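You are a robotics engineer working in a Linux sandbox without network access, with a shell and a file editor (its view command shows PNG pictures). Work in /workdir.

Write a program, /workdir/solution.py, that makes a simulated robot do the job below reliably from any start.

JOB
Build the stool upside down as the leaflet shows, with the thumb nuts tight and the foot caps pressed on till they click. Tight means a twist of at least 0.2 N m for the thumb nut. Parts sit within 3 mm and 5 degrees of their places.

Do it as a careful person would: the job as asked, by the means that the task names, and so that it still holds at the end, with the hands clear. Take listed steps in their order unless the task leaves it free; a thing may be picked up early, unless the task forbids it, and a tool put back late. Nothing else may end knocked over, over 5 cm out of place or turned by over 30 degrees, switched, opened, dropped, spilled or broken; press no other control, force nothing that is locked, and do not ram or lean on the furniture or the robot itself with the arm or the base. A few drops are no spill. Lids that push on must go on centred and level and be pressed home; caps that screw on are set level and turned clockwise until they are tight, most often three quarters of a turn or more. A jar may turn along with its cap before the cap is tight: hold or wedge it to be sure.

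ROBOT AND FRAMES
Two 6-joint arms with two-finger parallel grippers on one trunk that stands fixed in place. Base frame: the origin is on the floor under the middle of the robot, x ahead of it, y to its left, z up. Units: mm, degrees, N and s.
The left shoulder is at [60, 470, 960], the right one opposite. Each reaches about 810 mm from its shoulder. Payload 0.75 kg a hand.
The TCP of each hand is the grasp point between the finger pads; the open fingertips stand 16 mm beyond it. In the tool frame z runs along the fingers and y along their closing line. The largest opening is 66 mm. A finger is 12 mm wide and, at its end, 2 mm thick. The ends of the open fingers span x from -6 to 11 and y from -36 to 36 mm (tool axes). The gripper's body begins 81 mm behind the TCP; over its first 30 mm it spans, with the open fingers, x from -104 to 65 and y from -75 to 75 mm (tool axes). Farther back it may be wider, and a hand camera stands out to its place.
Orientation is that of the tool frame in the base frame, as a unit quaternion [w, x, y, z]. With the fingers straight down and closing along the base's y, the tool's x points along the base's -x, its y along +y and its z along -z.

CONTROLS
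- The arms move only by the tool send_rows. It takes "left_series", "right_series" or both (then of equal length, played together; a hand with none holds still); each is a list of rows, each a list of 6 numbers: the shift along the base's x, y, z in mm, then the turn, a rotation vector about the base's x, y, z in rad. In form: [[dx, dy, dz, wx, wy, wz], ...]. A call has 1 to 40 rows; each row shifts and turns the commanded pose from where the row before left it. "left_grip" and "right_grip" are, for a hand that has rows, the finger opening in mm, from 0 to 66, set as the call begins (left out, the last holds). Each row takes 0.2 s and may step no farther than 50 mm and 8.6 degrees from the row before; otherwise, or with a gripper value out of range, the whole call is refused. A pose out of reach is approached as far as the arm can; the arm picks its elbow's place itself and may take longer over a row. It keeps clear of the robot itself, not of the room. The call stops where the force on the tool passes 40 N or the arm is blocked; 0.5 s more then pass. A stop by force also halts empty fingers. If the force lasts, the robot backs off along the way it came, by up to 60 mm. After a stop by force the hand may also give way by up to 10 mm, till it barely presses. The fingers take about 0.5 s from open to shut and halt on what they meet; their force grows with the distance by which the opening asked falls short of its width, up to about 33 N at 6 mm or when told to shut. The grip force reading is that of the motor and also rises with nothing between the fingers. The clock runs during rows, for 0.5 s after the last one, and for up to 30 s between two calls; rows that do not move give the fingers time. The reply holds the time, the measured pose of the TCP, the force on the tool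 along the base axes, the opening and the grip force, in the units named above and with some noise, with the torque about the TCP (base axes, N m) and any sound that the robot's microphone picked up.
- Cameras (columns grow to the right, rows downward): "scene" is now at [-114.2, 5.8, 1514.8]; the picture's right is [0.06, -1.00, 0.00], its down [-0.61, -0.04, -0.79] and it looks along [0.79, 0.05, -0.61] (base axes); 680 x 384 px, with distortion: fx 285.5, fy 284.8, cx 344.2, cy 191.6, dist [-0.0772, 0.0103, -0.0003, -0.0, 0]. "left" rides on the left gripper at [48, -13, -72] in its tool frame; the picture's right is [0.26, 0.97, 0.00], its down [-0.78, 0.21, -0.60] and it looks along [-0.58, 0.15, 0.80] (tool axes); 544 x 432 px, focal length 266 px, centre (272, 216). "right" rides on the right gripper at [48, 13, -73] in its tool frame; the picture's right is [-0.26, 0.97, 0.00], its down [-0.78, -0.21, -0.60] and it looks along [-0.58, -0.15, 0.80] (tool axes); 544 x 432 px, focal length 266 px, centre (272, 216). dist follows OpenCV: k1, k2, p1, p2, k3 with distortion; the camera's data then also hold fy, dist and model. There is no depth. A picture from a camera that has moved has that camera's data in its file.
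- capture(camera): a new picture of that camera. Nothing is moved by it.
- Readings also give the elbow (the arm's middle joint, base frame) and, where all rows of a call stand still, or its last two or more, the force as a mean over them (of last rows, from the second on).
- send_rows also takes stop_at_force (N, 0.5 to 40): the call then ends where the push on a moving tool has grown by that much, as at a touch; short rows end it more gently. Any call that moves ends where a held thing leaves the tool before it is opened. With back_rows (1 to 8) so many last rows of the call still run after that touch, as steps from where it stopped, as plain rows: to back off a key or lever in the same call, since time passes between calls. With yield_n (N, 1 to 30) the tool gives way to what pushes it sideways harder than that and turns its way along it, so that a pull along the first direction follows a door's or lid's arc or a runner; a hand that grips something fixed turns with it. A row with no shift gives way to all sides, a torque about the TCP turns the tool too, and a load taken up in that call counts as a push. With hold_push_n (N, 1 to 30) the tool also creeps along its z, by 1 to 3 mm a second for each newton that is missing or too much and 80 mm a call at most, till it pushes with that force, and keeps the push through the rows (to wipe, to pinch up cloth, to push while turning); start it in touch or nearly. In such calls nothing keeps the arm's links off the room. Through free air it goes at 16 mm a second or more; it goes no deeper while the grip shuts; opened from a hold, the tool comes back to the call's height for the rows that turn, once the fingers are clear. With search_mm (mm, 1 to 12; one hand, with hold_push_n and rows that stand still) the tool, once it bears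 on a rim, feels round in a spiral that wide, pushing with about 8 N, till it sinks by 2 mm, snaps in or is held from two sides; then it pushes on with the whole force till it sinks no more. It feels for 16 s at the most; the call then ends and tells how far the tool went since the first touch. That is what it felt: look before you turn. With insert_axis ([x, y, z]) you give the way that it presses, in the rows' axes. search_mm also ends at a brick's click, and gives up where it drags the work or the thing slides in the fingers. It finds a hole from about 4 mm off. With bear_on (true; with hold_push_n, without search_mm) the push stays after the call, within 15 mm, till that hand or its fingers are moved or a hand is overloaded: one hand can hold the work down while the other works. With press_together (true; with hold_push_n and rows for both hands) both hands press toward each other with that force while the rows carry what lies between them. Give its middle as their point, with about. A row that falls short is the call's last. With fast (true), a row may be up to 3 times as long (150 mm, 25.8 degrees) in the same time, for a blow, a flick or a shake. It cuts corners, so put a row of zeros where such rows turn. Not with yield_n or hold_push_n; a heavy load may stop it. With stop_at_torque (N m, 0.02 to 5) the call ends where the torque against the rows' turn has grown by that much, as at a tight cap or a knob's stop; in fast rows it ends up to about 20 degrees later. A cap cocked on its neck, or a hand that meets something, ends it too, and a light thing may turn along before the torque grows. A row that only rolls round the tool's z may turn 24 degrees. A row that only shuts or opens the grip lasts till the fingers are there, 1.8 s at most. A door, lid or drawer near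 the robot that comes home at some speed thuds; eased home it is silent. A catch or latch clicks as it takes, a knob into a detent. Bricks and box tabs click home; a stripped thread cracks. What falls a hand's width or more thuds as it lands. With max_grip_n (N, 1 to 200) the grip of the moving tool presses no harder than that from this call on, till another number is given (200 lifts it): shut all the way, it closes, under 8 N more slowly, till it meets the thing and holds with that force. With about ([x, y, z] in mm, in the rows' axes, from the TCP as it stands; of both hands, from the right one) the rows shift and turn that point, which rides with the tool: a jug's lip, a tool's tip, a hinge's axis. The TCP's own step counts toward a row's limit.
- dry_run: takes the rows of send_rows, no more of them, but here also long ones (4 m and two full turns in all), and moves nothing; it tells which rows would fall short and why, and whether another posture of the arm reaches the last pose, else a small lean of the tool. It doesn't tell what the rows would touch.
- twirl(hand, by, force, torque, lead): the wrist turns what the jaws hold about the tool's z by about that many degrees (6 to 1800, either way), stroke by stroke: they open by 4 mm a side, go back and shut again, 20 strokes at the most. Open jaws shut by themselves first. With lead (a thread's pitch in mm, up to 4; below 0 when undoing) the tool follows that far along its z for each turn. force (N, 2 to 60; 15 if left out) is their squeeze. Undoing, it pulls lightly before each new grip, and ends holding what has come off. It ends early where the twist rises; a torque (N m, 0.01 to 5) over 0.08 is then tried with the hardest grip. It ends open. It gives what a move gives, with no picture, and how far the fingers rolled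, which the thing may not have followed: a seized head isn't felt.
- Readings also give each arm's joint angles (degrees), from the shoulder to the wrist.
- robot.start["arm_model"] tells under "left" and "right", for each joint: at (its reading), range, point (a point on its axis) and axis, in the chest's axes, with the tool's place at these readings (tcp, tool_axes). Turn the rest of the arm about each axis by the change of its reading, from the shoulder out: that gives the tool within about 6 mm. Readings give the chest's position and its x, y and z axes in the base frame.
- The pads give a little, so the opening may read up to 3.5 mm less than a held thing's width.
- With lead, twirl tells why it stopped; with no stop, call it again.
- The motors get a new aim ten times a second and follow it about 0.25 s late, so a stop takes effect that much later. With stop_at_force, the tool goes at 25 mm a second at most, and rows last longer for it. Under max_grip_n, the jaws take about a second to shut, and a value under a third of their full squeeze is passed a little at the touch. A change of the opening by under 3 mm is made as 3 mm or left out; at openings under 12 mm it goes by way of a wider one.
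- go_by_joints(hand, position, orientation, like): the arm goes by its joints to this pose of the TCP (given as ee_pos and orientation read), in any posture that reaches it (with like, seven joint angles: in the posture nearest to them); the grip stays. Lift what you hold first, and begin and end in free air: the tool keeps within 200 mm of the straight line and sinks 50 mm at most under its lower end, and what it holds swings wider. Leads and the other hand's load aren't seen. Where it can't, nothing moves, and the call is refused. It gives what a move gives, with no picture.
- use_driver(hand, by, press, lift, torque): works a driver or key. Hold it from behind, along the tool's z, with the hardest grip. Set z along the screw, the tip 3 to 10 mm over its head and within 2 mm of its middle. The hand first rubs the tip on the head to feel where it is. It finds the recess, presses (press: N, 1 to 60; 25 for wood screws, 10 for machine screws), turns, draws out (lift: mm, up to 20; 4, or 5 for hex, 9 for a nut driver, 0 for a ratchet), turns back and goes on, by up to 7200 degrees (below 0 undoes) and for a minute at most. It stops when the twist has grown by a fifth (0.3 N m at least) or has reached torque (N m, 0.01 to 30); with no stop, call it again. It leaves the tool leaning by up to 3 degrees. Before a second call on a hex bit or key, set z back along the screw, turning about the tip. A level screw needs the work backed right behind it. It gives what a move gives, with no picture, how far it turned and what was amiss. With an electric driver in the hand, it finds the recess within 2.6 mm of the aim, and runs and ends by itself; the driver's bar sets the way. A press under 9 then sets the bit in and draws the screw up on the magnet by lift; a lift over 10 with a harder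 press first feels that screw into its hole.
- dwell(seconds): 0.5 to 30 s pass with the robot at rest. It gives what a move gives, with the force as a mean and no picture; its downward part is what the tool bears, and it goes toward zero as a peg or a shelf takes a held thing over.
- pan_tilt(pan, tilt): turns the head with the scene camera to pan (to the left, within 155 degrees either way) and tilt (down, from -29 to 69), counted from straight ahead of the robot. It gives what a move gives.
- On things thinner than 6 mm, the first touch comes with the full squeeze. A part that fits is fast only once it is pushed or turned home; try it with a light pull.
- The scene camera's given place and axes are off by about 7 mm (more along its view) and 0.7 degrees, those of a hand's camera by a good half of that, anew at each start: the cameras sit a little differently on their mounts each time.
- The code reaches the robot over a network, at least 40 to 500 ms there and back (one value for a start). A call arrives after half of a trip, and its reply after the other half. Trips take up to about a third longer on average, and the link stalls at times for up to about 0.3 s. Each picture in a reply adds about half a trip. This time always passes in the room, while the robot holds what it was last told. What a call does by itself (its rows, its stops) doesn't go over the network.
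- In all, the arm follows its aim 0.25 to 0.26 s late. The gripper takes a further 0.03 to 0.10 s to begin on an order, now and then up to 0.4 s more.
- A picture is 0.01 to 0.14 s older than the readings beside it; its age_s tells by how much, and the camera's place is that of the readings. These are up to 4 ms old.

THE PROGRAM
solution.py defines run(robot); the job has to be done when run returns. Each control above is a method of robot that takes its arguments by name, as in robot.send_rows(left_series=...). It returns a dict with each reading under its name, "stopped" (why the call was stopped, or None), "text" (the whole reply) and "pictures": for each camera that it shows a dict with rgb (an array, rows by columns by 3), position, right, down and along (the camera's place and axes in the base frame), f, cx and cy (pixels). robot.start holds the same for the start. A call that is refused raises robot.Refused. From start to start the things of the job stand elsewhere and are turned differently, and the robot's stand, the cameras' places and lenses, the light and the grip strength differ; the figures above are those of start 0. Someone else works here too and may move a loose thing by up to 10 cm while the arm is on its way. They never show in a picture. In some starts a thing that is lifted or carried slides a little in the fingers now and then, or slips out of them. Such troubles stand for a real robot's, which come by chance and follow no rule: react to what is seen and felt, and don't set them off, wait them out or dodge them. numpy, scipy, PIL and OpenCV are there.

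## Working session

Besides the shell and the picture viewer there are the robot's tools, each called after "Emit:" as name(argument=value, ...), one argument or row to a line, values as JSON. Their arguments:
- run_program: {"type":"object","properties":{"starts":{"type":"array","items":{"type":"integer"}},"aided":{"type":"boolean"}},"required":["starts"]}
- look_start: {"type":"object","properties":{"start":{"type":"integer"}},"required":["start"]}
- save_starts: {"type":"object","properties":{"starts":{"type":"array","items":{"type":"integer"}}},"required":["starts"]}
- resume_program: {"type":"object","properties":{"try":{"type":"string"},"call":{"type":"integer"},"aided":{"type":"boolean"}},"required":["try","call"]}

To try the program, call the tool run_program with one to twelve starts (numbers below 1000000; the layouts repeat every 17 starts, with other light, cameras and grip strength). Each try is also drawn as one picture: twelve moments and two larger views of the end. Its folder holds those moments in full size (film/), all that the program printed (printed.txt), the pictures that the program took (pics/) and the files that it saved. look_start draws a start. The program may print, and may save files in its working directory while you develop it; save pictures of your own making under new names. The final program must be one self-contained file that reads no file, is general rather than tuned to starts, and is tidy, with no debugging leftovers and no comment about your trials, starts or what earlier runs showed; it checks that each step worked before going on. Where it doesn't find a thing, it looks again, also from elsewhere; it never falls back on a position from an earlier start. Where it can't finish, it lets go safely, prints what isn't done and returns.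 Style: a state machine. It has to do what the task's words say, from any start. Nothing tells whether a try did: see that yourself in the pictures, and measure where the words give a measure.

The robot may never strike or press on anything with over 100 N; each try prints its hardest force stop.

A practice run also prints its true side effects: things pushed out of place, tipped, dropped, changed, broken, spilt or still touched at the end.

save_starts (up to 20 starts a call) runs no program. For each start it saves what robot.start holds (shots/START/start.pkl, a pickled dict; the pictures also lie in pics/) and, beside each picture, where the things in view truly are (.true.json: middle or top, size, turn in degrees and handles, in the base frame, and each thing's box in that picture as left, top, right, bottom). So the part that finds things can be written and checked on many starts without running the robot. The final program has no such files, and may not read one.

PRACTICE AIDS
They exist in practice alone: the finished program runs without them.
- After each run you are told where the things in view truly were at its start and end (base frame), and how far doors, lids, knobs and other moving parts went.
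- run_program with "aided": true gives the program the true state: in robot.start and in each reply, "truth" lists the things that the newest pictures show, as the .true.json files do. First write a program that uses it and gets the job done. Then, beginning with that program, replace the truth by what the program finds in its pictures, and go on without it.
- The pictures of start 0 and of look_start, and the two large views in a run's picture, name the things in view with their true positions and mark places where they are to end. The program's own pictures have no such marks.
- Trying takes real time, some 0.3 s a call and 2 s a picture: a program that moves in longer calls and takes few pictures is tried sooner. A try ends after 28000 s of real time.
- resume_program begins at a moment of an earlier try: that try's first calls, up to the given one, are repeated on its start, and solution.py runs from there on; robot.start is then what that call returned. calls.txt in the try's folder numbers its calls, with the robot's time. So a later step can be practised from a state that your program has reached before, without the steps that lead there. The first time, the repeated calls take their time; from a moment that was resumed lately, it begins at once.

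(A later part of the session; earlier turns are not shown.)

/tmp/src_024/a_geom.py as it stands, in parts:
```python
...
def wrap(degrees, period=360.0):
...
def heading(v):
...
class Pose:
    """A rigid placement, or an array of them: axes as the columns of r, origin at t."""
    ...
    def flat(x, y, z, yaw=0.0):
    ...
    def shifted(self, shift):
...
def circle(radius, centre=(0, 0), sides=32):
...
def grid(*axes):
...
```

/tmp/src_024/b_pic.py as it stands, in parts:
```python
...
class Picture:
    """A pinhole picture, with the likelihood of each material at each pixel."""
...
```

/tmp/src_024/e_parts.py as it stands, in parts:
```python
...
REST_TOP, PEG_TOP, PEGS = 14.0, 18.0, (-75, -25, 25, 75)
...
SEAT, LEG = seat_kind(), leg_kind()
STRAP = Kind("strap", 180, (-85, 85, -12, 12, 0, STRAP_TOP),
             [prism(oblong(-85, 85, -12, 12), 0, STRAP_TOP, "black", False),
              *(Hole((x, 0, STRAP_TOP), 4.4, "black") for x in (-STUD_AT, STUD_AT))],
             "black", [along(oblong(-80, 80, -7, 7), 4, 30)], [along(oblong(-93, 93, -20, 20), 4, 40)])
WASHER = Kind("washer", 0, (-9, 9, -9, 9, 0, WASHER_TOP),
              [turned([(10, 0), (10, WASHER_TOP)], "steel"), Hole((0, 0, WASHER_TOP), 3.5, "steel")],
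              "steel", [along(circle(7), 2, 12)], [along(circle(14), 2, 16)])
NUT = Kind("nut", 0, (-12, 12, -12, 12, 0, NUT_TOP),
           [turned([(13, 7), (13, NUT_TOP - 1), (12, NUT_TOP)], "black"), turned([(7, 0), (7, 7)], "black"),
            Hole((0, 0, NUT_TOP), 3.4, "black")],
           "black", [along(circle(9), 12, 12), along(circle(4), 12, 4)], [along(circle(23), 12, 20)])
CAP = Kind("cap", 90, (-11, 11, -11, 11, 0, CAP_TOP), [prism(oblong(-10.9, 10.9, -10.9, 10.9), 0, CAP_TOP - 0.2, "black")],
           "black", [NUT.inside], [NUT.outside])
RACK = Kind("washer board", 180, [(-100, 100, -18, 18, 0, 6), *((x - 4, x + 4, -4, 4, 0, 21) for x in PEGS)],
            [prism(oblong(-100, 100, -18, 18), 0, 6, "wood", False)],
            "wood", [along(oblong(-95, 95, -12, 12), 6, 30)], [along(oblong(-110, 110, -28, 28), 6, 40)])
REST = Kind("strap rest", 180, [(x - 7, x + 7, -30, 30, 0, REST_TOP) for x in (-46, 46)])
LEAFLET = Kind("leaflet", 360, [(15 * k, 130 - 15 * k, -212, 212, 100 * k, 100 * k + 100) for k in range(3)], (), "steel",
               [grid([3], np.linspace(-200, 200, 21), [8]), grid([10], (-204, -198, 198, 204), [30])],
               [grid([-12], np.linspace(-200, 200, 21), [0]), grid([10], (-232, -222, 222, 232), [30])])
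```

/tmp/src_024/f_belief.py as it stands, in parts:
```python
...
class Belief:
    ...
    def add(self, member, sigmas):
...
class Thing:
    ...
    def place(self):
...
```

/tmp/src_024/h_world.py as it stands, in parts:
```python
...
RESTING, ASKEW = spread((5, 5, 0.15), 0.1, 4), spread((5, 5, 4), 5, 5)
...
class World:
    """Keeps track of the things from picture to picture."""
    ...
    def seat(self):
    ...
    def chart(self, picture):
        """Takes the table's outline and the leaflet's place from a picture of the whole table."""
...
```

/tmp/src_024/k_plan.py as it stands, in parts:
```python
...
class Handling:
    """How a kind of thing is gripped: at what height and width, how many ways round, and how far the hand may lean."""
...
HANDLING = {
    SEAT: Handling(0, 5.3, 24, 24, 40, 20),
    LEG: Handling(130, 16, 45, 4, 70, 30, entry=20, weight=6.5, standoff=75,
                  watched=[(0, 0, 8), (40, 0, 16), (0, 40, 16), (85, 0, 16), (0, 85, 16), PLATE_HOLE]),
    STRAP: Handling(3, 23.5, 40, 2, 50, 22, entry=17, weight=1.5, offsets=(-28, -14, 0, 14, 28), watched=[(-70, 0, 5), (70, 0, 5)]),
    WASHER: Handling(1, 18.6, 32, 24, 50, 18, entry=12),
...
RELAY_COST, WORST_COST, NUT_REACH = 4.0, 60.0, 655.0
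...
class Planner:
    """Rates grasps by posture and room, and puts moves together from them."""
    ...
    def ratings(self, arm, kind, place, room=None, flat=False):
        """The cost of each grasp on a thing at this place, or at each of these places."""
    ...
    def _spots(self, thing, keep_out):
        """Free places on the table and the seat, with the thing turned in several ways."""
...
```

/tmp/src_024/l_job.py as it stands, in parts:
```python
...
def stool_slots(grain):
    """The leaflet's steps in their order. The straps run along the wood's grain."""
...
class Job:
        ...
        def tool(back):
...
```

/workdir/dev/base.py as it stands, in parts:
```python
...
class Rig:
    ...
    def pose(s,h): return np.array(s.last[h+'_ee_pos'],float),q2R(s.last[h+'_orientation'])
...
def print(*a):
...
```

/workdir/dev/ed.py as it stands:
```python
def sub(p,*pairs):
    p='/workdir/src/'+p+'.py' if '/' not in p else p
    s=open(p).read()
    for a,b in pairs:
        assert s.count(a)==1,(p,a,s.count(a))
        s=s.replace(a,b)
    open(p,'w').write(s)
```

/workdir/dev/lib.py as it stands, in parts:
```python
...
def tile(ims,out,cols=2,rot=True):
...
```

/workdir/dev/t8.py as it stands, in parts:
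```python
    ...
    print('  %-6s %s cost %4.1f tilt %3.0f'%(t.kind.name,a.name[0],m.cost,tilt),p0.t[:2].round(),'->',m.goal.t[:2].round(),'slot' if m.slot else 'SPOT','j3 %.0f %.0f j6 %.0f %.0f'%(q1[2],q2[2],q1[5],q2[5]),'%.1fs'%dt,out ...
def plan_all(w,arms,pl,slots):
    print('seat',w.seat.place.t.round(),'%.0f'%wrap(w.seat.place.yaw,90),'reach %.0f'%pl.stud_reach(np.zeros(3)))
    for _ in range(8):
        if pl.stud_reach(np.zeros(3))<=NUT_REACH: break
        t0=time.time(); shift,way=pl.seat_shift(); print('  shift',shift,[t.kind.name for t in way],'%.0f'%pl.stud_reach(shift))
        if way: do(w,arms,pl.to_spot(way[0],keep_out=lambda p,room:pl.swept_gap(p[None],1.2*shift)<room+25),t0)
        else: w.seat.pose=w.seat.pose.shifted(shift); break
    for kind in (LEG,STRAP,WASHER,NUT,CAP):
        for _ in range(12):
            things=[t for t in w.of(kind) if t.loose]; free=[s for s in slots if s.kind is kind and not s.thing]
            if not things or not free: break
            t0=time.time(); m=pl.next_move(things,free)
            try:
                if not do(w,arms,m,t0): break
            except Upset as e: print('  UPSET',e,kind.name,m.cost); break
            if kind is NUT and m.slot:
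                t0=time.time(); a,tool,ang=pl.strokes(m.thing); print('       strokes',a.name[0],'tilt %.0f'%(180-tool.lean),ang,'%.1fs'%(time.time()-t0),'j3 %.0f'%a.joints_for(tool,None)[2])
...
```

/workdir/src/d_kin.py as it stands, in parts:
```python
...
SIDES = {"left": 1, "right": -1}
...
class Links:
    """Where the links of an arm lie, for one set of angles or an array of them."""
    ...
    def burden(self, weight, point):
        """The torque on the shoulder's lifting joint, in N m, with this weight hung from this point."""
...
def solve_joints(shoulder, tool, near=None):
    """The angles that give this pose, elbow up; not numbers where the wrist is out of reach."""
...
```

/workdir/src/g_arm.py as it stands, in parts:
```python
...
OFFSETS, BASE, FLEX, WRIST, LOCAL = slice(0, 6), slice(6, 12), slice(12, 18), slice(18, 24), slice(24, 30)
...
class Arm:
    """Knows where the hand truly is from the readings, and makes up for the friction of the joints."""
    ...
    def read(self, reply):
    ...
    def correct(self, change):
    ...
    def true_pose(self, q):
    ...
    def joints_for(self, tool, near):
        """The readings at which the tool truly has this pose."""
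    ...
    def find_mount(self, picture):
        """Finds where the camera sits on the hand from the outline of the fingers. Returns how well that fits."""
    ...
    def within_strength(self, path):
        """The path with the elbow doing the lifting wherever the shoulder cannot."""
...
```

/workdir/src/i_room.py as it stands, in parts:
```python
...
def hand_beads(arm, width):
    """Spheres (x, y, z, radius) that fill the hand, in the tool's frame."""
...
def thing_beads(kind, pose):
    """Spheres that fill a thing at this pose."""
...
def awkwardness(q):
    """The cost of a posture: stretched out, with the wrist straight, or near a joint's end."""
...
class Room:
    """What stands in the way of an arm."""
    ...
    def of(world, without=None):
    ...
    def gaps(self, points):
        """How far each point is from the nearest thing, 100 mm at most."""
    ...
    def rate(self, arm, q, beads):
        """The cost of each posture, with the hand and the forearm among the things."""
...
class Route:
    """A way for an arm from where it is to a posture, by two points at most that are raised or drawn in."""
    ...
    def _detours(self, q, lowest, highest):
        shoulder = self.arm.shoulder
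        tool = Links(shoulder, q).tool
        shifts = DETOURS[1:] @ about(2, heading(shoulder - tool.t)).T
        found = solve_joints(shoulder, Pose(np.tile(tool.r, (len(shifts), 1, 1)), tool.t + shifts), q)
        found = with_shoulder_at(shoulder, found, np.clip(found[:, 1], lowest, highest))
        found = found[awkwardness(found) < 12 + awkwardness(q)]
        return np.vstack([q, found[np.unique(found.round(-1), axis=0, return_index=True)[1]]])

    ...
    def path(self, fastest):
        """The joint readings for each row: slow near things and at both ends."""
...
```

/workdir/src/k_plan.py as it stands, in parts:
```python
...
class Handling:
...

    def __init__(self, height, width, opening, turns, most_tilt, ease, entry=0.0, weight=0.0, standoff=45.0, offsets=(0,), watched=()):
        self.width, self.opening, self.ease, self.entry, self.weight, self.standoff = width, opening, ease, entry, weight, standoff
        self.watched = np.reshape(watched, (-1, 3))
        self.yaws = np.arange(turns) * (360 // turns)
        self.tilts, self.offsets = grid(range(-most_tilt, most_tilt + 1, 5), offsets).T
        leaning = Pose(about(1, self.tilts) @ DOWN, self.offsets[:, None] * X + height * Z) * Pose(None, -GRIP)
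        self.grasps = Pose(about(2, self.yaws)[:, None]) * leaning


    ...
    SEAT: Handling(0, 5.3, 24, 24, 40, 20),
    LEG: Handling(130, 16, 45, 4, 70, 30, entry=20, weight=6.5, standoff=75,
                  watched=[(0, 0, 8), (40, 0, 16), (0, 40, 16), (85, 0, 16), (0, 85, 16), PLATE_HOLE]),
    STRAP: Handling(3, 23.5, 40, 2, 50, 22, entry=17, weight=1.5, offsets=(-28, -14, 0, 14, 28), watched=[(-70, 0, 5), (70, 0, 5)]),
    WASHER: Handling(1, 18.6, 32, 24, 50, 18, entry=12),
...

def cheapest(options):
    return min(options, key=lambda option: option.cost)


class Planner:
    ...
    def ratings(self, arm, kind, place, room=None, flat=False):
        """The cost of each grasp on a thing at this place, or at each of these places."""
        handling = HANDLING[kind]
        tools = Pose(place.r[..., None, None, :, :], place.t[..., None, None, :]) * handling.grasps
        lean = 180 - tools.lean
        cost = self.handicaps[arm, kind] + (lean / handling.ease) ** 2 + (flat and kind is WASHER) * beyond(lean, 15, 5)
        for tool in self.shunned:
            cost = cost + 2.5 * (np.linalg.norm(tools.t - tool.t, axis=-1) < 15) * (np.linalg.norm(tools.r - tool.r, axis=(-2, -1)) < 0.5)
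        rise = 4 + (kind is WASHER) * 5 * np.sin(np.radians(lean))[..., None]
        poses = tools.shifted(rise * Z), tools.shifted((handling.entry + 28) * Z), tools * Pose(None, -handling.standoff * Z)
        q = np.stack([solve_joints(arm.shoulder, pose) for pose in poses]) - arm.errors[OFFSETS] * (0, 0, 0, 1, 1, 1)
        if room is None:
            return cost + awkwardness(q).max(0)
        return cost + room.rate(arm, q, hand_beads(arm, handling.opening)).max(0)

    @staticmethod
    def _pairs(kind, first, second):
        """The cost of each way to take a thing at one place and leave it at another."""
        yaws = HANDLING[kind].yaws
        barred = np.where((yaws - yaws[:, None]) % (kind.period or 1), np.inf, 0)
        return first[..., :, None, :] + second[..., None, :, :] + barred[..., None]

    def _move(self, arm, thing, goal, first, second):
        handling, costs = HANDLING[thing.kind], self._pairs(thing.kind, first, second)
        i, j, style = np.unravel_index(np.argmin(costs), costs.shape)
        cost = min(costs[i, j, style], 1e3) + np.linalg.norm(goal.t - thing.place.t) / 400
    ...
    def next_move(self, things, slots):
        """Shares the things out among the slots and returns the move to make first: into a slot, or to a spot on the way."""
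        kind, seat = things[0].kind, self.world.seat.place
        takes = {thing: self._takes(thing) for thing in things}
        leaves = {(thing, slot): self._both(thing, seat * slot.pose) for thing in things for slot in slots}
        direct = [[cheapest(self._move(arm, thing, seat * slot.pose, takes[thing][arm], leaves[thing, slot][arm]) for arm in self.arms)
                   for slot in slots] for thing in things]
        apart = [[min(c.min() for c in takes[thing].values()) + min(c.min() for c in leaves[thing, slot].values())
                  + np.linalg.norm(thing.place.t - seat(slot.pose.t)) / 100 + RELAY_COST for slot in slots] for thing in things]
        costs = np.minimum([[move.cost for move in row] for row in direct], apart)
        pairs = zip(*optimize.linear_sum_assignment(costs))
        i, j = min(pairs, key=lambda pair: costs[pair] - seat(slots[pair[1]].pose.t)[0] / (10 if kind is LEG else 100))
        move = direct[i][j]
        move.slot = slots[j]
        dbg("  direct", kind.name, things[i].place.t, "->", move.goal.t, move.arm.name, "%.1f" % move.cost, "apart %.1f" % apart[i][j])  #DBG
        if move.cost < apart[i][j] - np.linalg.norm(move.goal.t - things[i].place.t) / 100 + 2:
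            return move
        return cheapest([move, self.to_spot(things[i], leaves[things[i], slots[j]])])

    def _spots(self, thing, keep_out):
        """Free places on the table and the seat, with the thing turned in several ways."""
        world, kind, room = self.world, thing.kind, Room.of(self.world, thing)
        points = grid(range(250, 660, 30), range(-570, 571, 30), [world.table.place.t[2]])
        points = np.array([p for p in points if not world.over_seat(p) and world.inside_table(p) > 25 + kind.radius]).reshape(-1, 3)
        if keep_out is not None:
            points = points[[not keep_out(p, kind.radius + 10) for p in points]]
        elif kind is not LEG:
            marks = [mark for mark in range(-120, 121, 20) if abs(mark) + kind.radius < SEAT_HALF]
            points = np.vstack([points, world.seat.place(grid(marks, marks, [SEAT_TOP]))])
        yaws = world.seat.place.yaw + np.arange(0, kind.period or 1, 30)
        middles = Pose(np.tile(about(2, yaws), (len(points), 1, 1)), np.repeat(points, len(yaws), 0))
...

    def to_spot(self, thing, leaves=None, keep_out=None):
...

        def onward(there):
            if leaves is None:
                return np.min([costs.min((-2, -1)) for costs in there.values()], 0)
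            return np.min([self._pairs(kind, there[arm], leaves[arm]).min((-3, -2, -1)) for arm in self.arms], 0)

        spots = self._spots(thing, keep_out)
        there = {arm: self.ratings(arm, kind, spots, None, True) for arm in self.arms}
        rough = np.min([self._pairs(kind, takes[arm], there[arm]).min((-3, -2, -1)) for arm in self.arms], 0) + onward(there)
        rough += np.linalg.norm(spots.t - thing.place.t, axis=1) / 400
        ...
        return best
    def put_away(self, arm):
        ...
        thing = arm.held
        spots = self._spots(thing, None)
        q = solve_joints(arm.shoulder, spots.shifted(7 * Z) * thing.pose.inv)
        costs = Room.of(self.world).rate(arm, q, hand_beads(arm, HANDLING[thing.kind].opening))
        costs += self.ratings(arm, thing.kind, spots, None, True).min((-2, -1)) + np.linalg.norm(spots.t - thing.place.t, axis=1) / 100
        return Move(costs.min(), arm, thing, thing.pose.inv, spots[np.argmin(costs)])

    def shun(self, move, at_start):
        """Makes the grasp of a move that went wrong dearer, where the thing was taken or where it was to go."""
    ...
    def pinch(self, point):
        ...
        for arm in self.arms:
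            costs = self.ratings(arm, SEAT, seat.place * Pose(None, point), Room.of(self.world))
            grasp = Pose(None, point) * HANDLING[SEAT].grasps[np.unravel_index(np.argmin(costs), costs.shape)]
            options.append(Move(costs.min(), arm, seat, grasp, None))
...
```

```bash
cd /workdir; python3 - <<'E'
exec(open('/workdir/dev/ed.py').read())
sub('i_room',('found.round(-1)','(found / 2).round()'))
sub('k_plan',
('''    def __init__(self, height, width, opening, turns, most_tilt, ease, entry=0.0, weight=0.0, standoff=45.0, offsets=(0,), watched=()):
        self.width, self.opening, self.ease, self.entry, self.weight, self.standoff = width, opening, ease, entry, weight, standoff
''','''    def __init__(self, height, width, opening, turns, most_tilt, ease, entry=0.0, weight=0.0, centre=(0, 0, 0), standoff=45.0,
                 offsets=(0,), watched=(), play=(5, 5)):
        self.width, self.opening, self.ease, self.entry, self.standoff = width, opening, ease, entry, standoff
        self.weight, self.centre, self.play = weight, centre, play
'''),
('''    LEG: Handling(130, 16, 45, 4, 70, 30, entry=20, weight=6.5, standoff=75,
''','''    LEG: Handling(130, 16, 45, 4, 70, 30, entry=20, weight=6.5, centre=(22, 22, 30), standoff=75, play=(48, 4),
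'''),
('''entry=17, weight=1.5, offsets=(-28, -14, 0, 14, 28), watched=[(-70, 0, 5), (70, 0, 5)]),''',
 '''entry=17, weight=1.5, offsets=(-28, -14, 0, 14, 28), play=(4, 24),
                    watched=[(-70, 0, 5), (70, 0, 5)]),'''),
('''def cheapest(options):''','''class Ratings:
    """The cost of each grasp at a place, the shoulder's angle in it, and the least angle to which the shoulder can lift from there."""

    def __init__(self, cost, angle, least):
        self.cost, self.angle, self.least = cost, angle, least

    def then(self, later, kind):
        """The cost of each way to take a thing here and leave it at the later place."""
        yaws = HANDLING[kind].yaws
        barred = np.where((yaws - yaws[:, None]) % (kind.period or 1), np.inf, 0)
        costs = self.cost[..., :, None, :] + later.cost[..., None, :, :] + barred[..., None]
        return np.where(later.angle[..., None, :, :] < self.least[..., :, None, :], np.inf, costs)


def cheapest(options):'''),
('''        if room is None:
            return cost + awkwardness(q).max(0)
        return cost + room.rate(arm, q, hand_beads(arm, handling.opening)).max(0)

    @staticmethod
    def _pairs(kind, first, second):
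        """The cost of each way to take a thing at one place and leave it at another."""
        yaws = HANDLING[kind].yaws
        barred = np.where((yaws - yaws[:, None]) % (kind.period or 1), np.inf, 0)
        return first[..., :, None, :] + second[..., None, :, :] + barred[..., None]

    def _move(self, arm, thing, goal, first, second):
        handling, costs = HANDLING[thing.kind], self._pairs(thing.kind, first, second)
''','''        cost = cost + (awkwardness(q) if room is None else room.rate(arm, q, hand_beads(arm, handling.opening))).max(0)
        pinned = Links(arm.shoulder, q[0]).burden(handling.weight, place(handling.centre)[..., None, None, :]) > arm.strength - 0.15
        return Ratings(cost + 0.7 * pinned, q[:2, ..., 1].min(0), np.where(pinned, q[0, ..., 1] + 1.5, -np.inf))

    def _move(self, arm, thing, goal, first, second):
        handling, costs = HANDLING[thing.kind], first.then(second, thing.kind)
'''),
('''        apart = [[min(c.min() for c in takes[thing].values()) + min(c.min() for c in leaves[thing, slot].values())
''','''        apart = [[sum(min(ratings.cost.min() for ratings in end.values()) for end in (takes[thing], leaves[thing, slot]))
'''),
('''            if leaves is None:
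                return np.min([costs.min((-2, -1)) for costs in there.values()], 0)
            return np.min([self._pairs(kind, there[arm], leaves[arm]).min((-3, -2, -1)) for arm in self.arms], 0)
''','''            anywhere = np.min([ratings.cost.min((-2, -1)) for ratings in there.values()], 0)
            if leaves is None:
                return anywhere
            directly = np.min([there[arm].then(leaves[arm], kind).min((-3, -2, -1)) for arm in self.arms], 0)
            return np.minimum(directly, anywhere + min(ratings.cost.min() for ratings in leaves.values()) + 4 * RELAY_COST)
'''),
('''np.min([self._pairs(kind, takes[arm], there[arm]).min''','''np.min([takes[arm].then(there[arm], kind).min'''),
('''        spots = self._spots(thing, None)
        q = solve_joints(arm.shoulder, spots.shifted(7 * Z) * thing.pose.inv)
        costs = Room.of(self.world).rate(arm, q, hand_beads(arm, HANDLING[thing.kind].opening))
        costs += self.ratings(arm, thing.kind, spots, None, True).min((-2, -1)) + np.linalg.norm(spots.t - thing.place.t, axis=1) / 100
''','''        spots = self._spots(thing, None)
        q = solve_joints(arm.shoulder, spots.shifted(7 * Z) * thing.pose.inv)
        costs = Room.of(self.world).rate(arm, q, hand_beads(arm, HANDLING[thing.kind].opening))
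        costs += np.minimum(self.ratings(arm, thing.kind, spots, None, True).cost.min((-2, -1)), 20) / 2
        costs += np.linalg.norm(spots.t - thing.place.t, axis=1) / 30 + abs(wrap(spots.yaw - thing.place.yaw)) / 30
        costs += 100 * (arm.pinned(arm.q) & (q[:, 1] < arm.q[1] + arm.errors[OFFSETS][1] - 1))
'''),
('''            costs = self.ratings(arm, SEAT, seat.place * Pose(None, point), Room.of(self.world))
''','''            costs = self.ratings(arm, SEAT, seat.place * Pose(None, point), Room.of(self.world)).cost
'''),
('''        if keep_out is not None:
''','''        points = np.vstack([points, thing.place(kind.middle) * (1, 1, 0) + world.table.place.t * Z]) if isinstance(thing.bearer, Arm) else points
        if keep_out is not None:
''') if 0 else ('range(250, 660, 30)','range(250, 720, 30)'))
E
cat > dev/t9.py <<'E'
"""offline: plan the whole job on worlds made from the truth"""
import sys
exec(open('/workdir/dev/t8.py').read().split("if __name__")[0])
TR=pickle.load(open('/workdir/dev/truth.pkl','rb'))
K={'tie strap':STRAP,'gold stool leg':LEG,'thumb nut':NUT,'foot cap':CAP,'stool seat':SEAT,'washer':WASHER}
def true_world(k):
    start=pickle.load(open(f'/workdir/shots/{k}/start.pkl','rb')) if os.path.exists(f'/workdir/shots/{k}/start.pkl') else None
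    start=pickle.load(open('/workdir/runs/024_start3/start.pkl','rb'))
    w=World(); arms=[Arm(n,start,w.belief) for n in SIDES]
    for a in arms: a.find_mount(Picture(start['pictures'][a.name]))
    L=pickle.load(open(glob.glob(f'/workdir/runs/00[45]_start{k}/log.pkl')[0],'rb'))
    w.chart(Picture(L[-1][1]['pictures']['scene']))
    for t in sorted(TR[k],key=lambda t:t['name']!='stool seat'):
        kind=K[t['name']]; p=Pose.flat(*t['centre'][:2],t['foot_top_z'][0],t['yaw'])
        if kind is LEG: p=p*Pose(None,(-40,-40,0))
        w.add(kind,p,RESTING)
    S=w.of(STRAP); 
    for s in S: w.add(REST,s.place.shifted(-REST_TOP*Z),np.zeros(6))
    W=np.array([t.place.t for t in w.of(WASHER)]); d=np.linalg.svd(W-W.mean(0))[2][0]
    w.add(RACK,Pose.flat(*W.mean(0)[:2],740,heading(d)),RESTING); w.grain=1
    return w,arms,start
def go(w,arm,tool,width,held=None):
    beads=hand_beads(arm,width); up=None; arm.load=0
    if held:
        beads=np.vstack([beads,thing_beads(held.kind,held.pose)]); up=held.pose.r[:,2] if held.kind is LEG else None
        arm.load,arm.load_at=HANDLING[held.kind].weight,held.pose(HANDLING[held.kind].centre)
        low=arm.joints_for(arm.place.shifted(-(HANDLING[held.kind].entry+22)*Z),None); high=arm.q; arm.q=low; arm.q=arm.within_strength([high])[0]; arm.correct(0)
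    q=arm.joints_for(tool,None); t0=time.time(); b0=arm.burden(arm.q); r=Route(Room.of(w),arm,q,beads,up); n=len(r.path(32 if up is not None else 48))
    miss=np.linalg.norm(arm.true_pose(r.q[-1]).t-tool.t); arm.q=q; arm.correct(0)
    s='[%d gap %.0f%s]'%(n,r.gaps.min(),' B %.1f %.1f miss %.0f q3 %.0f q5 %.0f..%.0f'%(b0,arm.burden(q),miss,r.q[:,2].min(),r.q[:,4].min(),r.q[:,4].max()) if up is not None else ''); arm.load=0
    return s
if __name__=='__main__':
  KINDS=(LEG,) if '-l' in sys.argv else (LEG,STRAP,WASHER,NUT,CAP)
  for k in [int(a) for a in sys.argv[1:] if a.isdigit()] or range(17):
    w,arms,start=true_world(k); print(k,end=' ')
    plan_all(w,arms,Planner(w,arms,start),stool_slots(w.grain),KINDS)
E
sed -i 's/def plan_all(w,arms,pl,slots):/def plan_all(w,arms,pl,slots,kinds=(LEG,STRAP,WASHER,NUT,CAP)):/; s/    for kind in (LEG,STRAP,WASHER,NUT,CAP):/    for kind in kinds:/' dev/t8.py
(timeout 550 python3 dev/t9.py -l 0 1 2 3 4 5 6 7 8 > /tmp/o1.txt 2>&1 &  timeout 550 python3 dev/t9.py -l 9 10 11 12 13 14 15 16 > /tmp/o2.txt 2>&1; wait); cat /tmp/o1.txt /tmp/o2.txt | sed 's/P\[[^]]*\]//g' | cut -c1-190
```

```text
0 seat [608.  68. 740.] -3 reach 770
  shift [-150.   30.    0.] ['cap'] 643
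  cap    l cost  4.3 tilt  -0 [407. 220.] -> [430. 330.] SPOT j3 102 110 j6 151 -107 0.3s [11 gap 35][12 gap 40]
  shift [-150.   30.    0.] [] 643
  leg    l cost  5.3 tilt -20 [656. 548.] -> [589. 216.] slot j3 63 46 j6 148 -103 0.1s [13 gap 29][27 gap 26 B 12.5 12.4 miss 0 q3 38 q5 66..106]
  leg    r cost 21.8 tilt -35 [ 661. -171.] -> [ 628. -218.] SPOT j3 52 44 j6 -138 98 1.0s [18 gap 37][35 gap 23 B 13.5 13.2 miss 0 q3 37 q5 57..121]
  leg    r cost 11.1 tilt -50 [ 628. -218.] -> [576. -33.] slot j3 86 45 j6 -93 103 0.1s [14 gap 30][43 gap 24 B 12.3 13.4 miss 0 q3 40 q5 35..120]
  leg    r cost  2.0 tilt   5 [ 524. -471.] -> [327. -20.] slot j3 91 67 j6 -11 65 0.0s [13 gap 18][18 gap 24 B 9.8 11.4 miss 0 q3 61 q5 67..83]
  leg    l cost 29.2 tilt -65 [756. 401.] -> [598. 502.] SPOT j3 73 60 j6 -69 62 1.3s [14 gap 58][46 gap 19 B 13.6 11.9 miss 0 q3 59 q5 26..133]
  leg    l cost  6.6 tilt  20 [598. 502.] -> [478. 595.] SPOT j3 86 78 j6 9 148 1.3s [11 gap 14][13 gap 33 B 11.3 10.0 miss 0 q3 69 q5 54..99]
  leg    l cost  1.5 tilt -15 [478. 595.] -> [340. 229.] slot j3 81 117 j6 -33 -110 0.0s [9 gap 27][16 gap 22 B 9.9 7.0 miss 0 q3 77 q5 60..87]
1 seat [430. 100. 740.] -2 reach 622
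  leg    l cost  4.1 tilt   5 [606. 505.] -> [559. 221.] slot j3 63 55 j6 4 -26 0.1s [8 gap 28][27 gap -0 B 11.8 12.0 miss 0 q3 25 q5 80..110]
  UPSET out of reach leg 46.35823389947622
2 seat [550.  50. 740.] 0 reach 718
  shift [-80. -20.   0.] ['nut'] 644
  nut    r cost  4.3 tilt  -0 [357. -64.] -> [ 400. -180.] SPOT j3 80 97 j6 -134 130 0.5s [9 gap 38][13 gap 32]
  shift [-80. -20.   0.] [] 644
  leg    r cost 17.5 tilt -35 [ 643. -199.] -> [ 590. -440.] SPOT j3 65 57 j6 132 -69 1.0s [9 gap 30][30 gap 36 B 13.0 11.6 miss 0 q3 49 q5 52..118]
  leg    r cost 25.9 tilt -45 [ 733. -329.] -> [ 665. -345.] SPOT j3 65 37 j6 -160 -88 1.0s [6 gap 29][7 gap 35 B 13.2 13.0 miss 0 q3 31 q5 33..87]
  leg    r cost  7.3 tilt -35 [ 665. -345.] -> [595. -95.] slot j3 78 53 j6 142 -126 0.1s [15 gap 31][29 gap 25 B 12.0 13.0 miss 0 q3 47 q5 43..116]
  leg    l cost 57.8 tilt -60 [809. 354.] -> [715. 455.] SPOT j3 49 39 j6 -143 85 1.0s [16 gap 22][50 gap 24 B 14.7 13.3 miss 0 q3 33 q5 22..144]
  leg    l cost 16.0 tilt -40 [715. 455.] -> [620. 610.] SPOT j3 65 54 j6 -124 81 1.0s [17 gap 22][26 gap 24 B 13.0 12.2 miss 0 q3 49 q5 49..123]
  leg    l cost  6.0 tilt -20 [620. 610.] -> [595. 155.] slot j3 75 50 j6 -160 143 0.1s [15 gap 29][42 gap 11 B 11.6 12.7 miss 0 q3 34 q5 60..109]
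  leg    l cost  5.0 tilt  30 [569. 358.] -> [345. 155.] slot j3 101 115 j6 -1 78 0.0s [12 gap 28][16 gap 26 B 9.9 7.9 miss 0 q3 98 q5 34..50]
  leg    r cost  5.5 tilt  15 [ 590. -440.] -> [345. -95.] slot j3 82 72 j6 4 -134 0.0s [10 gap 29][23 gap 26 B 11.0 10.7 miss 0 q3 66 q5 61..95]
3 seat [430.  37. 740.] 3 reach 625
  leg    l cost  2.8 tilt -15 [624. 509.] -> [548. 168.] slot j3 67 56 j6 133 -117 0.1s [10 gap 29][25 gap 25 B 12.1 12.0 miss 0 q3 49 q5 72..100]
  leg    r cost  7.7 tilt -40 [ 592. -316.] -> [561. -81.] slot j3 96 48 j6 -103 102 0.1s [15 gap 35][37 gap 27 B 11.1 12.9 miss 0 q3 42 q5 40..113]
  leg    r cost  0.8 tilt  -0 [ 481. -367.] -> [312. -94.] slot j3 94 87 j6 -22 53 0.0s [10 gap 22][13 gap 21 B 9.3 9.8 miss 0 q3 82 q5 71..77]
  leg    l cost  6.6 tilt  25 [565. 345.] -> [299. 155.] slot j3 96 84 j6 -16 -154 0.0s [11 gap 31][15 gap 27 B 9.9 9.4 miss 0 q3 80 q5 43..98]
4 seat [499. -70. 740.] 4 reach 686
  shift [-60.   0.   0.] [] 643
  leg    r cost 15.0 tilt -40 [ 687. -334.] -> [ 603. -313.] SPOT j3 66 57 j6 -115 78 1.6s [13 gap 40][32 gap 23 B 12.8 12.2 miss 0 q3 53 q5 53..119]
  leg    r cost  4.5 tilt -25 [ 603. -313.] -> [ 572. -186.] slot j3 85 53 j6 -160 101 0.1s [15 gap 28][32 gap 26 B 11.5 12.2 miss 0 q3 46 q5 50..111]
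  leg    l cost  8.1 tilt -35 [629. 360.] -> [555.  63.] slot j3 90 53 j6 144 117 0.1s [14 gap 36][25 gap -5 B 11.3 12.9 miss 0 q3 47 q5 37..72]
  leg    l cost 10.8 tilt -35 [568. 118.] -> [464. 251.] SPOT j3 77 67 j6 -141 -47 1.6s [15 gap 31][9 gap 27 B 12.2 11.1 miss 0 q3 63 q5 44..100]
  leg    l cost  1.2 tilt -15 [464. 251.] -> [306.  46.] slot j3 102 93 j6 -142 -146 0.0s [9 gap 26][12 gap 27 B 9.1 9.8 miss 0 q3 88 q5 54..61]
  leg    r cost 36.8 tilt -55 [ 786. -531.] -> [ 682. -517.] SPOT j3 55 43 j6 -123 82 1.5s [15 gap 49][31 gap 28 B 13.9 13.2 miss 0 q3 40 q5 32..135]
  leg    r cost 10.4 tilt -35 [ 682. -517.] -> [ 513. -613.] SPOT j3 74 65 j6 -137 52 1.4s [15 gap 31][28 gap 28 B 12.4 11.1 miss 0 q3 61 q5 46..113]
  leg    r cost  1.2 tilt   5 [ 513. -613.] -> [ 323. -203.] slot j3 88 111 j6 -23 45 0.0s [8 gap 25][17 gap 25 B 10.1 7.6 miss 0 q3 84 q5 66..69]
5 seat [450. 100. 740.] 0 reach 637
  leg    l cost  2.6 tilt -15 [591. 428.] -> [575. 225.] slot j3 71 54 j6 -100 -107 0.1s [10 gap 27][15 gap 7 B 11.4 12.0 miss 0 q3 40 q5 77..100]
  leg    r cost 26.2 tilt -40 [ 706. -207.] -> [ 630. -220.] SPOT j3 50 41 j6 -146 93 1.2s [17 gap 40][36 gap 27 B 13.8 13.2 miss 0 q3 35 q5 49..126]
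  leg    r cost 14.1 tilt -55 [ 630. -220.] -> [575. -25.] slot j3 90 43 j6 -78 97 1.2s [16 gap 29][48 gap 22 B 12.3 13.5 miss 0 q3 38 q5 20..121]
  leg    l cost  2.8 tilt -20 [551. 583.] -> [325. 225.] slot j3 94 124 j6 -131 113 0.0s [10 gap 30][34 gap 26 B 9.9 6.5 miss 0 q3 90 q5 54..87]
  leg    r cost  6.8 tilt -15 [490. -93.] -> [325. -25.] slot j3 63 53 j6 126 54 0.0s [16 gap 29][12 gap 22 B 12.1 12.0 miss 0 q3 45 q5 75..100]
6 seat [422.  26. 740.] -2 reach 603
  leg    l cost 30.9 tilt -35 [650. 328.] -> [683. 486.] SPOT j3 48 42 j6 -94 -99 1.2s [10 gap 30][8 gap 8 B 13.0 13.2 miss 0 q3 35 q5 81..83]
  leg    l cost 10.5 tilt  25 [683. 486.] -> [646. 527.] SPOT j3 58 50 j6 -37 81 1.2s [9 gap 25][8 gap 42 B 12.9 12.7 miss 0 q3 44 q5 61..83]
  leg    l cost  4.0 tilt -15 [646. 527.] -> [551. 147.] slot j3 62 47 j6 153 -114 0.1s [8 gap 28][44 gap -13 B 12.4 12.4 miss 0 q3 38 q5 71..102]
  leg    r cost 17.1 tilt  35 [ 738. -425.] -> [ 653. -595.] SPOT j3 53 43 j6 7 -87 1.2s [13 gap 37][11 gap 42 B 13.8 12.8 miss 0 q3 37 q5 51..85]
  leg    r cost  5.3 tilt -20 [ 653. -595.] -> [ 543. -103.] slot j3 62 54 j6 -153 -132 0.1s [8 gap 27][21 gap 12 B 12.3 12.5 miss 0 q3 42 q5 66..80]
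  leg    l cost  1.3 tilt -15 [512. 402.] -> [301. 155.] slot j3 101 114 j6 131 -126 0.0s [13 gap 28][25 gap 24 B 9.0 7.6 miss 0 q3 98 q5 56..83]
  leg    r cost  1.7 tilt   5 [ 517. -311.] -> [293. -95.] slot j3 85 89 j6 9 -123 0.0s [12 gap 29][19 gap 26 B 10.0 9.5 miss 0 q3 81 q5 69..79]
7 seat [461.  42. 740.] 0 reach 646
  leg    l cost 10.9 tilt  25 [665. 428.] -> [600. 460.] SPOT j3 65 58 j6 -39 103 1.4s [8 gap 31][10 gap 39 B 12.5 11.9 miss 0 q3 53 q5 58..88]
  leg    l cost  4.4 tilt -15 [600. 460.] -> [586. 167.] slot j3 58 48 j6 80 145 0.1s [7 gap 28][17 gap 14 B 12.1 12.6 miss 0 q3 40 q5 81..93]
  leg    r cost  9.9 tilt -45 [ 636. -250.] -> [586. -83.] slot j3 55 44 j6 -89 101 0.1s [18 gap 35][39 gap 19 B 13.0 13.2 miss 0 q3 38 q5 68..129]
  leg    r cost  0.9 tilt  10 [ 497. -305.] -> [336. -83.] slot j3 95 87 j6 -9 62 0.0s [9 gap 29][12 gap 26 B 9.6 10.0 miss 0 q3 82 q5 60..72]
  leg    l cost  4.7 tilt  30 [546. 282.] -> [336. 167.] slot j3 101 118 j6 -12 79 0.0s [12 gap 34][13 gap 27 B 9.9 7.5 miss 0 q3 98 q5 35..50]
Traceback (most recent call last):
  File "/workdir/dev/t9.py", line 35, in <module>
    w,arms,start=true_world(k); print(k,end=' ')
                 ~~~~~~~~~~^^^
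  File "/workdir/dev/t9.py", line 14, in true_world
    kind=K[t['name']]; p=Pose.flat(*t['centre'][:2],t['foot_top_z'][0],t['yaw'])
         ~^^^^^^^^^^^
KeyError: 'washer board'
9 seat [508. -26. 740.] 3 reach 666
  shift [-20.  10.   0.] [] 644
  leg    r cost 17.7 tilt -30 [ 688. -314.] -> [ 665. -372.] SPOT j3 49 41 j6 127 -99 1.3s [15 gap 31][24 gap 20 B 13.2 12.8 miss 0 q3 33 q5 68..119]
  leg    r cost  6.8 tilt -30 [ 665. -372.] -> [ 619. -134.] slot j3 72 51 j6 140 -140 0.2s [15 gap 27][28 gap 25 B 12.1 13.0 miss 0 q3 44 q5 53..111]
  leg    r cost  1.1 tilt  -0 [ 414. -573.] -> [ 370. -147.] slot j3 111 89 j6 12 43 0.1s [17 gap 29][18 gap 25 B 7.8 9.7 miss 0 q3 84 q5 66..76]
  leg    l cost 10.9 tilt -35 [619. 191.] -> [526. 403.] SPOT j3 77 69 j6 155 -53 1.5s [17 gap 36][23 gap 27 B 12.1 11.1 miss 0 q3 60 q5 41..114]
  leg    l cost  1.4 tilt -15 [526. 403.] -> [357. 102.] slot j3 100 96 j6 -154 -133 0.0s [9 gap 28][17 gap 27 B 9.3 9.4 miss 0 q3 91 q5 54..69]
  IMPOSSIBLE leg [789.88 283.73 740.  ]
10 seat [501.  29. 740.] 7 reach 679
  shift [-30. -20.   0.] [] 643
  leg    r cost 15.9 tilt -25 [ 679. -359.] -> [ 605. -435.] SPOT j3 60 52 j6 -154 74 1.7s [15 gap 31][28 gap 19 B 12.8 12.2 miss 0 q3 46 q5 61..110]
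  leg    r cost  8.1 tilt -30 [ 605. -435.] -> [ 610. -100.] slot j3 57 45 j6 -76 -142 0.1s [13 gap 28][16 gap 25 B 12.3 13.2 miss 0 q3 37 q5 65..106]
  leg    l cost 14.9 tilt  30 [693. 327.] -> [625. 455.] SPOT j3 59 52 j6 -4 97 1.7s [13 gap 34][10 gap 27 B 13.3 12.4 miss 0 q3 46 q5 54..88]
  leg    l cost  6.2 tilt  25 [625. 455.] -> [580. 148.] slot j3 83 48 j6 -14 63 0.1s [8 gap 27][17 gap 25 B 11.7 12.7 miss 0 q3 40 q5 50..80]
  leg    r cost  1.1 tilt -15 [ 525. -330.] -> [ 362. -130.] slot j3 93 99 j6 124 -126 0.0s [12 gap 29][28 gap 25 B 9.7 9.1 miss 0 q3 89 q5 61..86]
  leg    l cost  1.4 tilt -15 [498. 458.] -> [332. 118.] slot j3 93 98 j6 75 106 0.0s [12 gap 29][18 gap 26 B 9.4 9.1 miss 0 q3 89 q5 60..73]
11 seat [504. -69. 740.] -3 reach 697
  shift [-40.  40.   0.] ['cap'] 644
  cap    l cost  4.2 tilt  -0 [463. 124.] -> [430. 210.] SPOT j3 69 95 j6 101 88 0.3s [12 gap 35][5 gap 29]
  shift [-40.  40.   0.] [] 644
  leg    l cost 18.3 tilt -40 [613. 151.] -> [572. 522.] SPOT j3 65 57 j6 112 -62 0.8s [7 gap 36][33 gap 21 B 12.8 11.8 miss 0 q3 49 q5 55..122]
  leg    r cost 10.5 tilt  15 [ 647. -379.] -> [ 645. -402.] SPOT j3 58 51 j6 15 -57 0.9s [12 gap 29][5 gap 24 B 12.6 12.7 miss 0 q3 45 q5 72..81]
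  leg    r cost  4.9 tilt -25 [ 645. -402.] -> [ 582. -160.] slot j3 69 48 j6 -124 111 0.1s [8 gap 28][28 gap 24 B 12.3 12.6 miss 0 q3 40 q5 64..111]
  leg    l cost 36.6 tilt  40 [741. 299.] -> [628. 262.] SPOT j3 49 42 j6 11 92 0.9s [14 gap 40][7 gap 42 B 13.8 13.0 miss 0 q3 36 q5 47..87]
  leg    l cost 15.6 tilt -35 [628. 262.] -> [514. 463.] SPOT j3 82 69 j6 143 46 0.9s [9 gap 32][19 gap 29 B 12.0 10.5 miss 0 q3 57 q5 41..111]
  leg    l cost  6.9 tilt -35 [514. 463.] -> [595.  89.] slot j3 104 53 j6 -77 130 0.1s [14 gap 26][30 gap 26 B 8.7 13.0 miss 0 q3 48 q5 60..108]
  leg    l cost  4.5 tilt  25 [572. 522.] -> [346. 102.] slot j3 98 100 j6 16 -74 0.1s [16 gap 29][18 gap 23 B 10.0 9.2 miss 0 q3 94 q5 42..59]
  leg    r cost 13.1 tilt -40 [ 685. -502.] -> [ 538. -608.] SPOT j3 70 60 j6 -109 58 1.2s [14 gap 39][28 gap 28 B 12.6 11.5 miss 0 q3 57 q5 53..117]
  leg    r cost  2.8 tilt -15 [ 538. -608.] -> [ 333. -147.] slot j3 94 105 j6 162 -112 0.0s [9 gap 26][36 gap 25 B 9.9 8.4 miss 0 q3 90 q5 55..85]
12 seat [457. -22. 740.] 4 reach 623
  leg    r cost  8.5 tilt -40 [ 659. -392.] -> [ 590. -138.] slot j3 55 44 j6 -90 97 0.1s [13 gap 40][49 gap -5 B 12.9 12.9 miss 0 q3 24 q5 77..143]
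  leg    l cost 13.2 tilt -20 [586. 175.] -> [606. 229.] SPOT j3 60 51 j6 -137 111 1.3s [15 gap 30][19 gap 27 B 12.4 12.4 miss 0 q3 43 q5 70..110]
  leg    l cost  5.9 tilt -25 [606. 229.] -> [573. 111.] slot j3 69 51 j6 -133 130 0.1s [14 gap 26][22 gap 25 B 12.0 12.8 miss 0 q3 43 q5 61..111]
  leg    r cost  0.5 tilt  -0 [ 461. -305.] -> [ 341. -155.] slot j3 94 96 j6 33 44 0.0s [11 gap 29][9 gap 24 B 9.4 9.0 miss 0 q3 88 q5 71..75]
  leg    l cost  5.4 tilt -25 [599. 373.] -> [324.  94.] slot j3 83 70 j6 -119 -47 0.0s [12 gap 31][20 gap 26 B 11.2 10.8 miss 0 q3 65 q5 59..102]
13 seat [500. -50. 740.] 0 reach 680
  shift [-50.   0.   0.] [] 644
  leg    r cost 10.3 tilt -15 [ 610. -248.] -> [ 635. -405.] SPOT j3 56 51 j6 -138 -105 1.3s [12 gap 28][8 gap 30 B 12.3 12.2 miss 0 q3 44 q5 76..85]
  leg    r cost  3.4 tilt -15 [ 635. -405.] -> [ 575. -175.] slot j3 66 56 j6 151 -145 0.1s [13 gap 29][23 gap 25 B 11.8 12.2 miss 0 q3 49 q5 70..101]
  leg    l cost  8.4 tilt -40 [625. 205.] -> [575.  75.] slot j3 74 43 j6 115 -106 0.1s [17 gap 37][40 gap 15 B 12.6 13.2 miss 0 q3 36 q5 48..117]
  leg    l cost  1.5 tilt -15 [483. 439.] -> [325.  75.] slot j3 81 95 j6 6 -136 0.0s [11 gap 25][18 gap 26 B 9.7 9.5 miss 0 q3 78 q5 61..89]
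  leg    r cost 12.8 tilt -40 [ 706. -422.] -> [ 570. -410.] SPOT j3 70 60 j6 129 -63 1.6s [13 gap 40][32 gap 23 B 12.9 11.7 miss 0 q3 56 q5 44..117]
  leg    r cost  2.5 tilt  25 [ 570. -410.] -> [ 325. -175.] slot j3 98 118 j6 12 -71 0.0s [9 gap 15][17 gap 27 B 10.0 7.4 miss 0 q3 95 q5 42..52]
14 seat [528. -59. 740.] 7 reach 695
  shift [-80. -10.   0.] [] 643
  leg    l cost 18.0 tilt -35 [673. 224.] -> [679. 532.] SPOT j3 55 46 j6 131 99 1.2s [10 gap 28][30 gap 0 B 13.2 13.0 miss 0 q3 30 q5 57..84]
  leg    l cost  7.0 tilt -35 [679. 532.] -> [557.  70.] slot j3 72 54 j6 -127 -116 0.1s [14 gap 28][28 gap 6 B 12.5 12.8 miss 0 q3 46 q5 50..77]
  IMPOSSIBLE leg [ 791.44 -340.05  740.  ]
15 seat [513. -53. 740.] 1 reach 690
  shift [-60.   0.   0.] [] 646
  leg    r cost  3.6 tilt -15 [ 589. -492.] -> [ 580. -176.] slot j3 82 54 j6 141 -147 0.1s [17 gap 28][26 gap 26 B 10.8 12.3 miss 0 q3 47 q5 64..94]
  leg    l cost  8.2 tilt -40 [517. 199.] -> [576.  74.] slot j3 82 44 j6 79 -107 0.1s [18 gap 33][32 gap 26 B 11.4 13.2 miss 0 q3 37 q5 64..114]
  leg    r cost  0.9 tilt  -0 [ 324. -549.] -> [ 330. -180.] slot j3 132 102 j6 117 46 0.0s [7 gap 29][21 gap 27 B 5.1 8.4 miss 0 q3 98 q5 62..72]
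  leg    l cost  4.2 tilt -20 [569. 384.] -> [326.  70.] slot j3 94 65 j6 -161 -49 0.0s [12 gap 30][21 gap 26 B 9.9 11.2 miss 0 q3 59 q5 50..97]
Traceback (most recent call last):
  File "/workdir/dev/t9.py", line 35, in <module>
    w,arms,start=true_world(k); print(k,end=' ')
                 ~~~~~~~~~~^^^
  File "/workdir/dev/t9.py", line 14, in true_world
    kind=K[t['name']]; p=Pose.flat(*t['centre'][:2],t['foot_top_z'][0],t['yaw'])
         ~^^^^^^^^^^^
KeyError: 'strap rest'
```

```bash
cd /workdir; sed -i "s/    for t in sorted(TR\[k\],key=lambda t:t\['name'\]!='stool seat'):/    for t in sorted([t for t in TR[k] if t['name'] in K],key=lambda t:t['name']!='stool seat'):/" dev/t9.py
cat > dev/top.py <<'E'
import sys
exec(open('/workdir/dev/t9.py').read().split("if __name__")[0])
def top(w,label='',k=.3):
    im=np.full((int(800*k),int(1520*k),3),255,'uint8'); P=lambda p:np.c_[(760-p[:,1])*k,(980-p[:,0])*k].astype(np.int32)
    cv2.fillPoly(im,[P(w.outline)],(225,240,225))
    for s in (1,-1): cv2.circle(im,tuple(P(np.array([[60,470*s]]))[0].tolist()),int(510*k),(255,0,0),1)
    for t in w.things:
        col={LEG:(200,160,0),SEAT:(170,110,70),STRAP:(0,0,0),NUT:(0,0,255),CAP:(200,0,200),WASHER:(120,120,120),RACK:(230,180,130),REST:(230,180,130),LEAFLET:(150,200,230)}[t.kind]
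        for b in t.kind.boxes[::-1]:
            c=t.place(grid(*b)); cv2.fillConvexPoly(im,cv2.convexHull(P(c)),(255,0,0) if t.kind is LEG and b[2,1]>100 else col)
    cv2.putText(im,label,(3,18),0,.6,(0,0,0),2); return im
if __name__=='__main__':
    tile([top(true_world(k)[0],str(k)) for k in range(17)],'/tmp/m.png',3,False)
E
python3 dev/top.py
```

```text
Traceback (most recent call last):
  File "/workdir/dev/top.py", line 2, in <module>
    exec(open('/workdir/dev/t9.py').read().split("if __name__")[0])
    ~~~~^^^^^^^^^^^^^^^^^^^^^^^^^^^^^^^^^^^^^^^^^^^^^^^^^^^^^^^^^^^
  File "<string>", line 3
    exec(open('/workdir/dev/t8.py').read().split("
                                                 ^
SyntaxError: unterminated string literal (detected at line 3)
```

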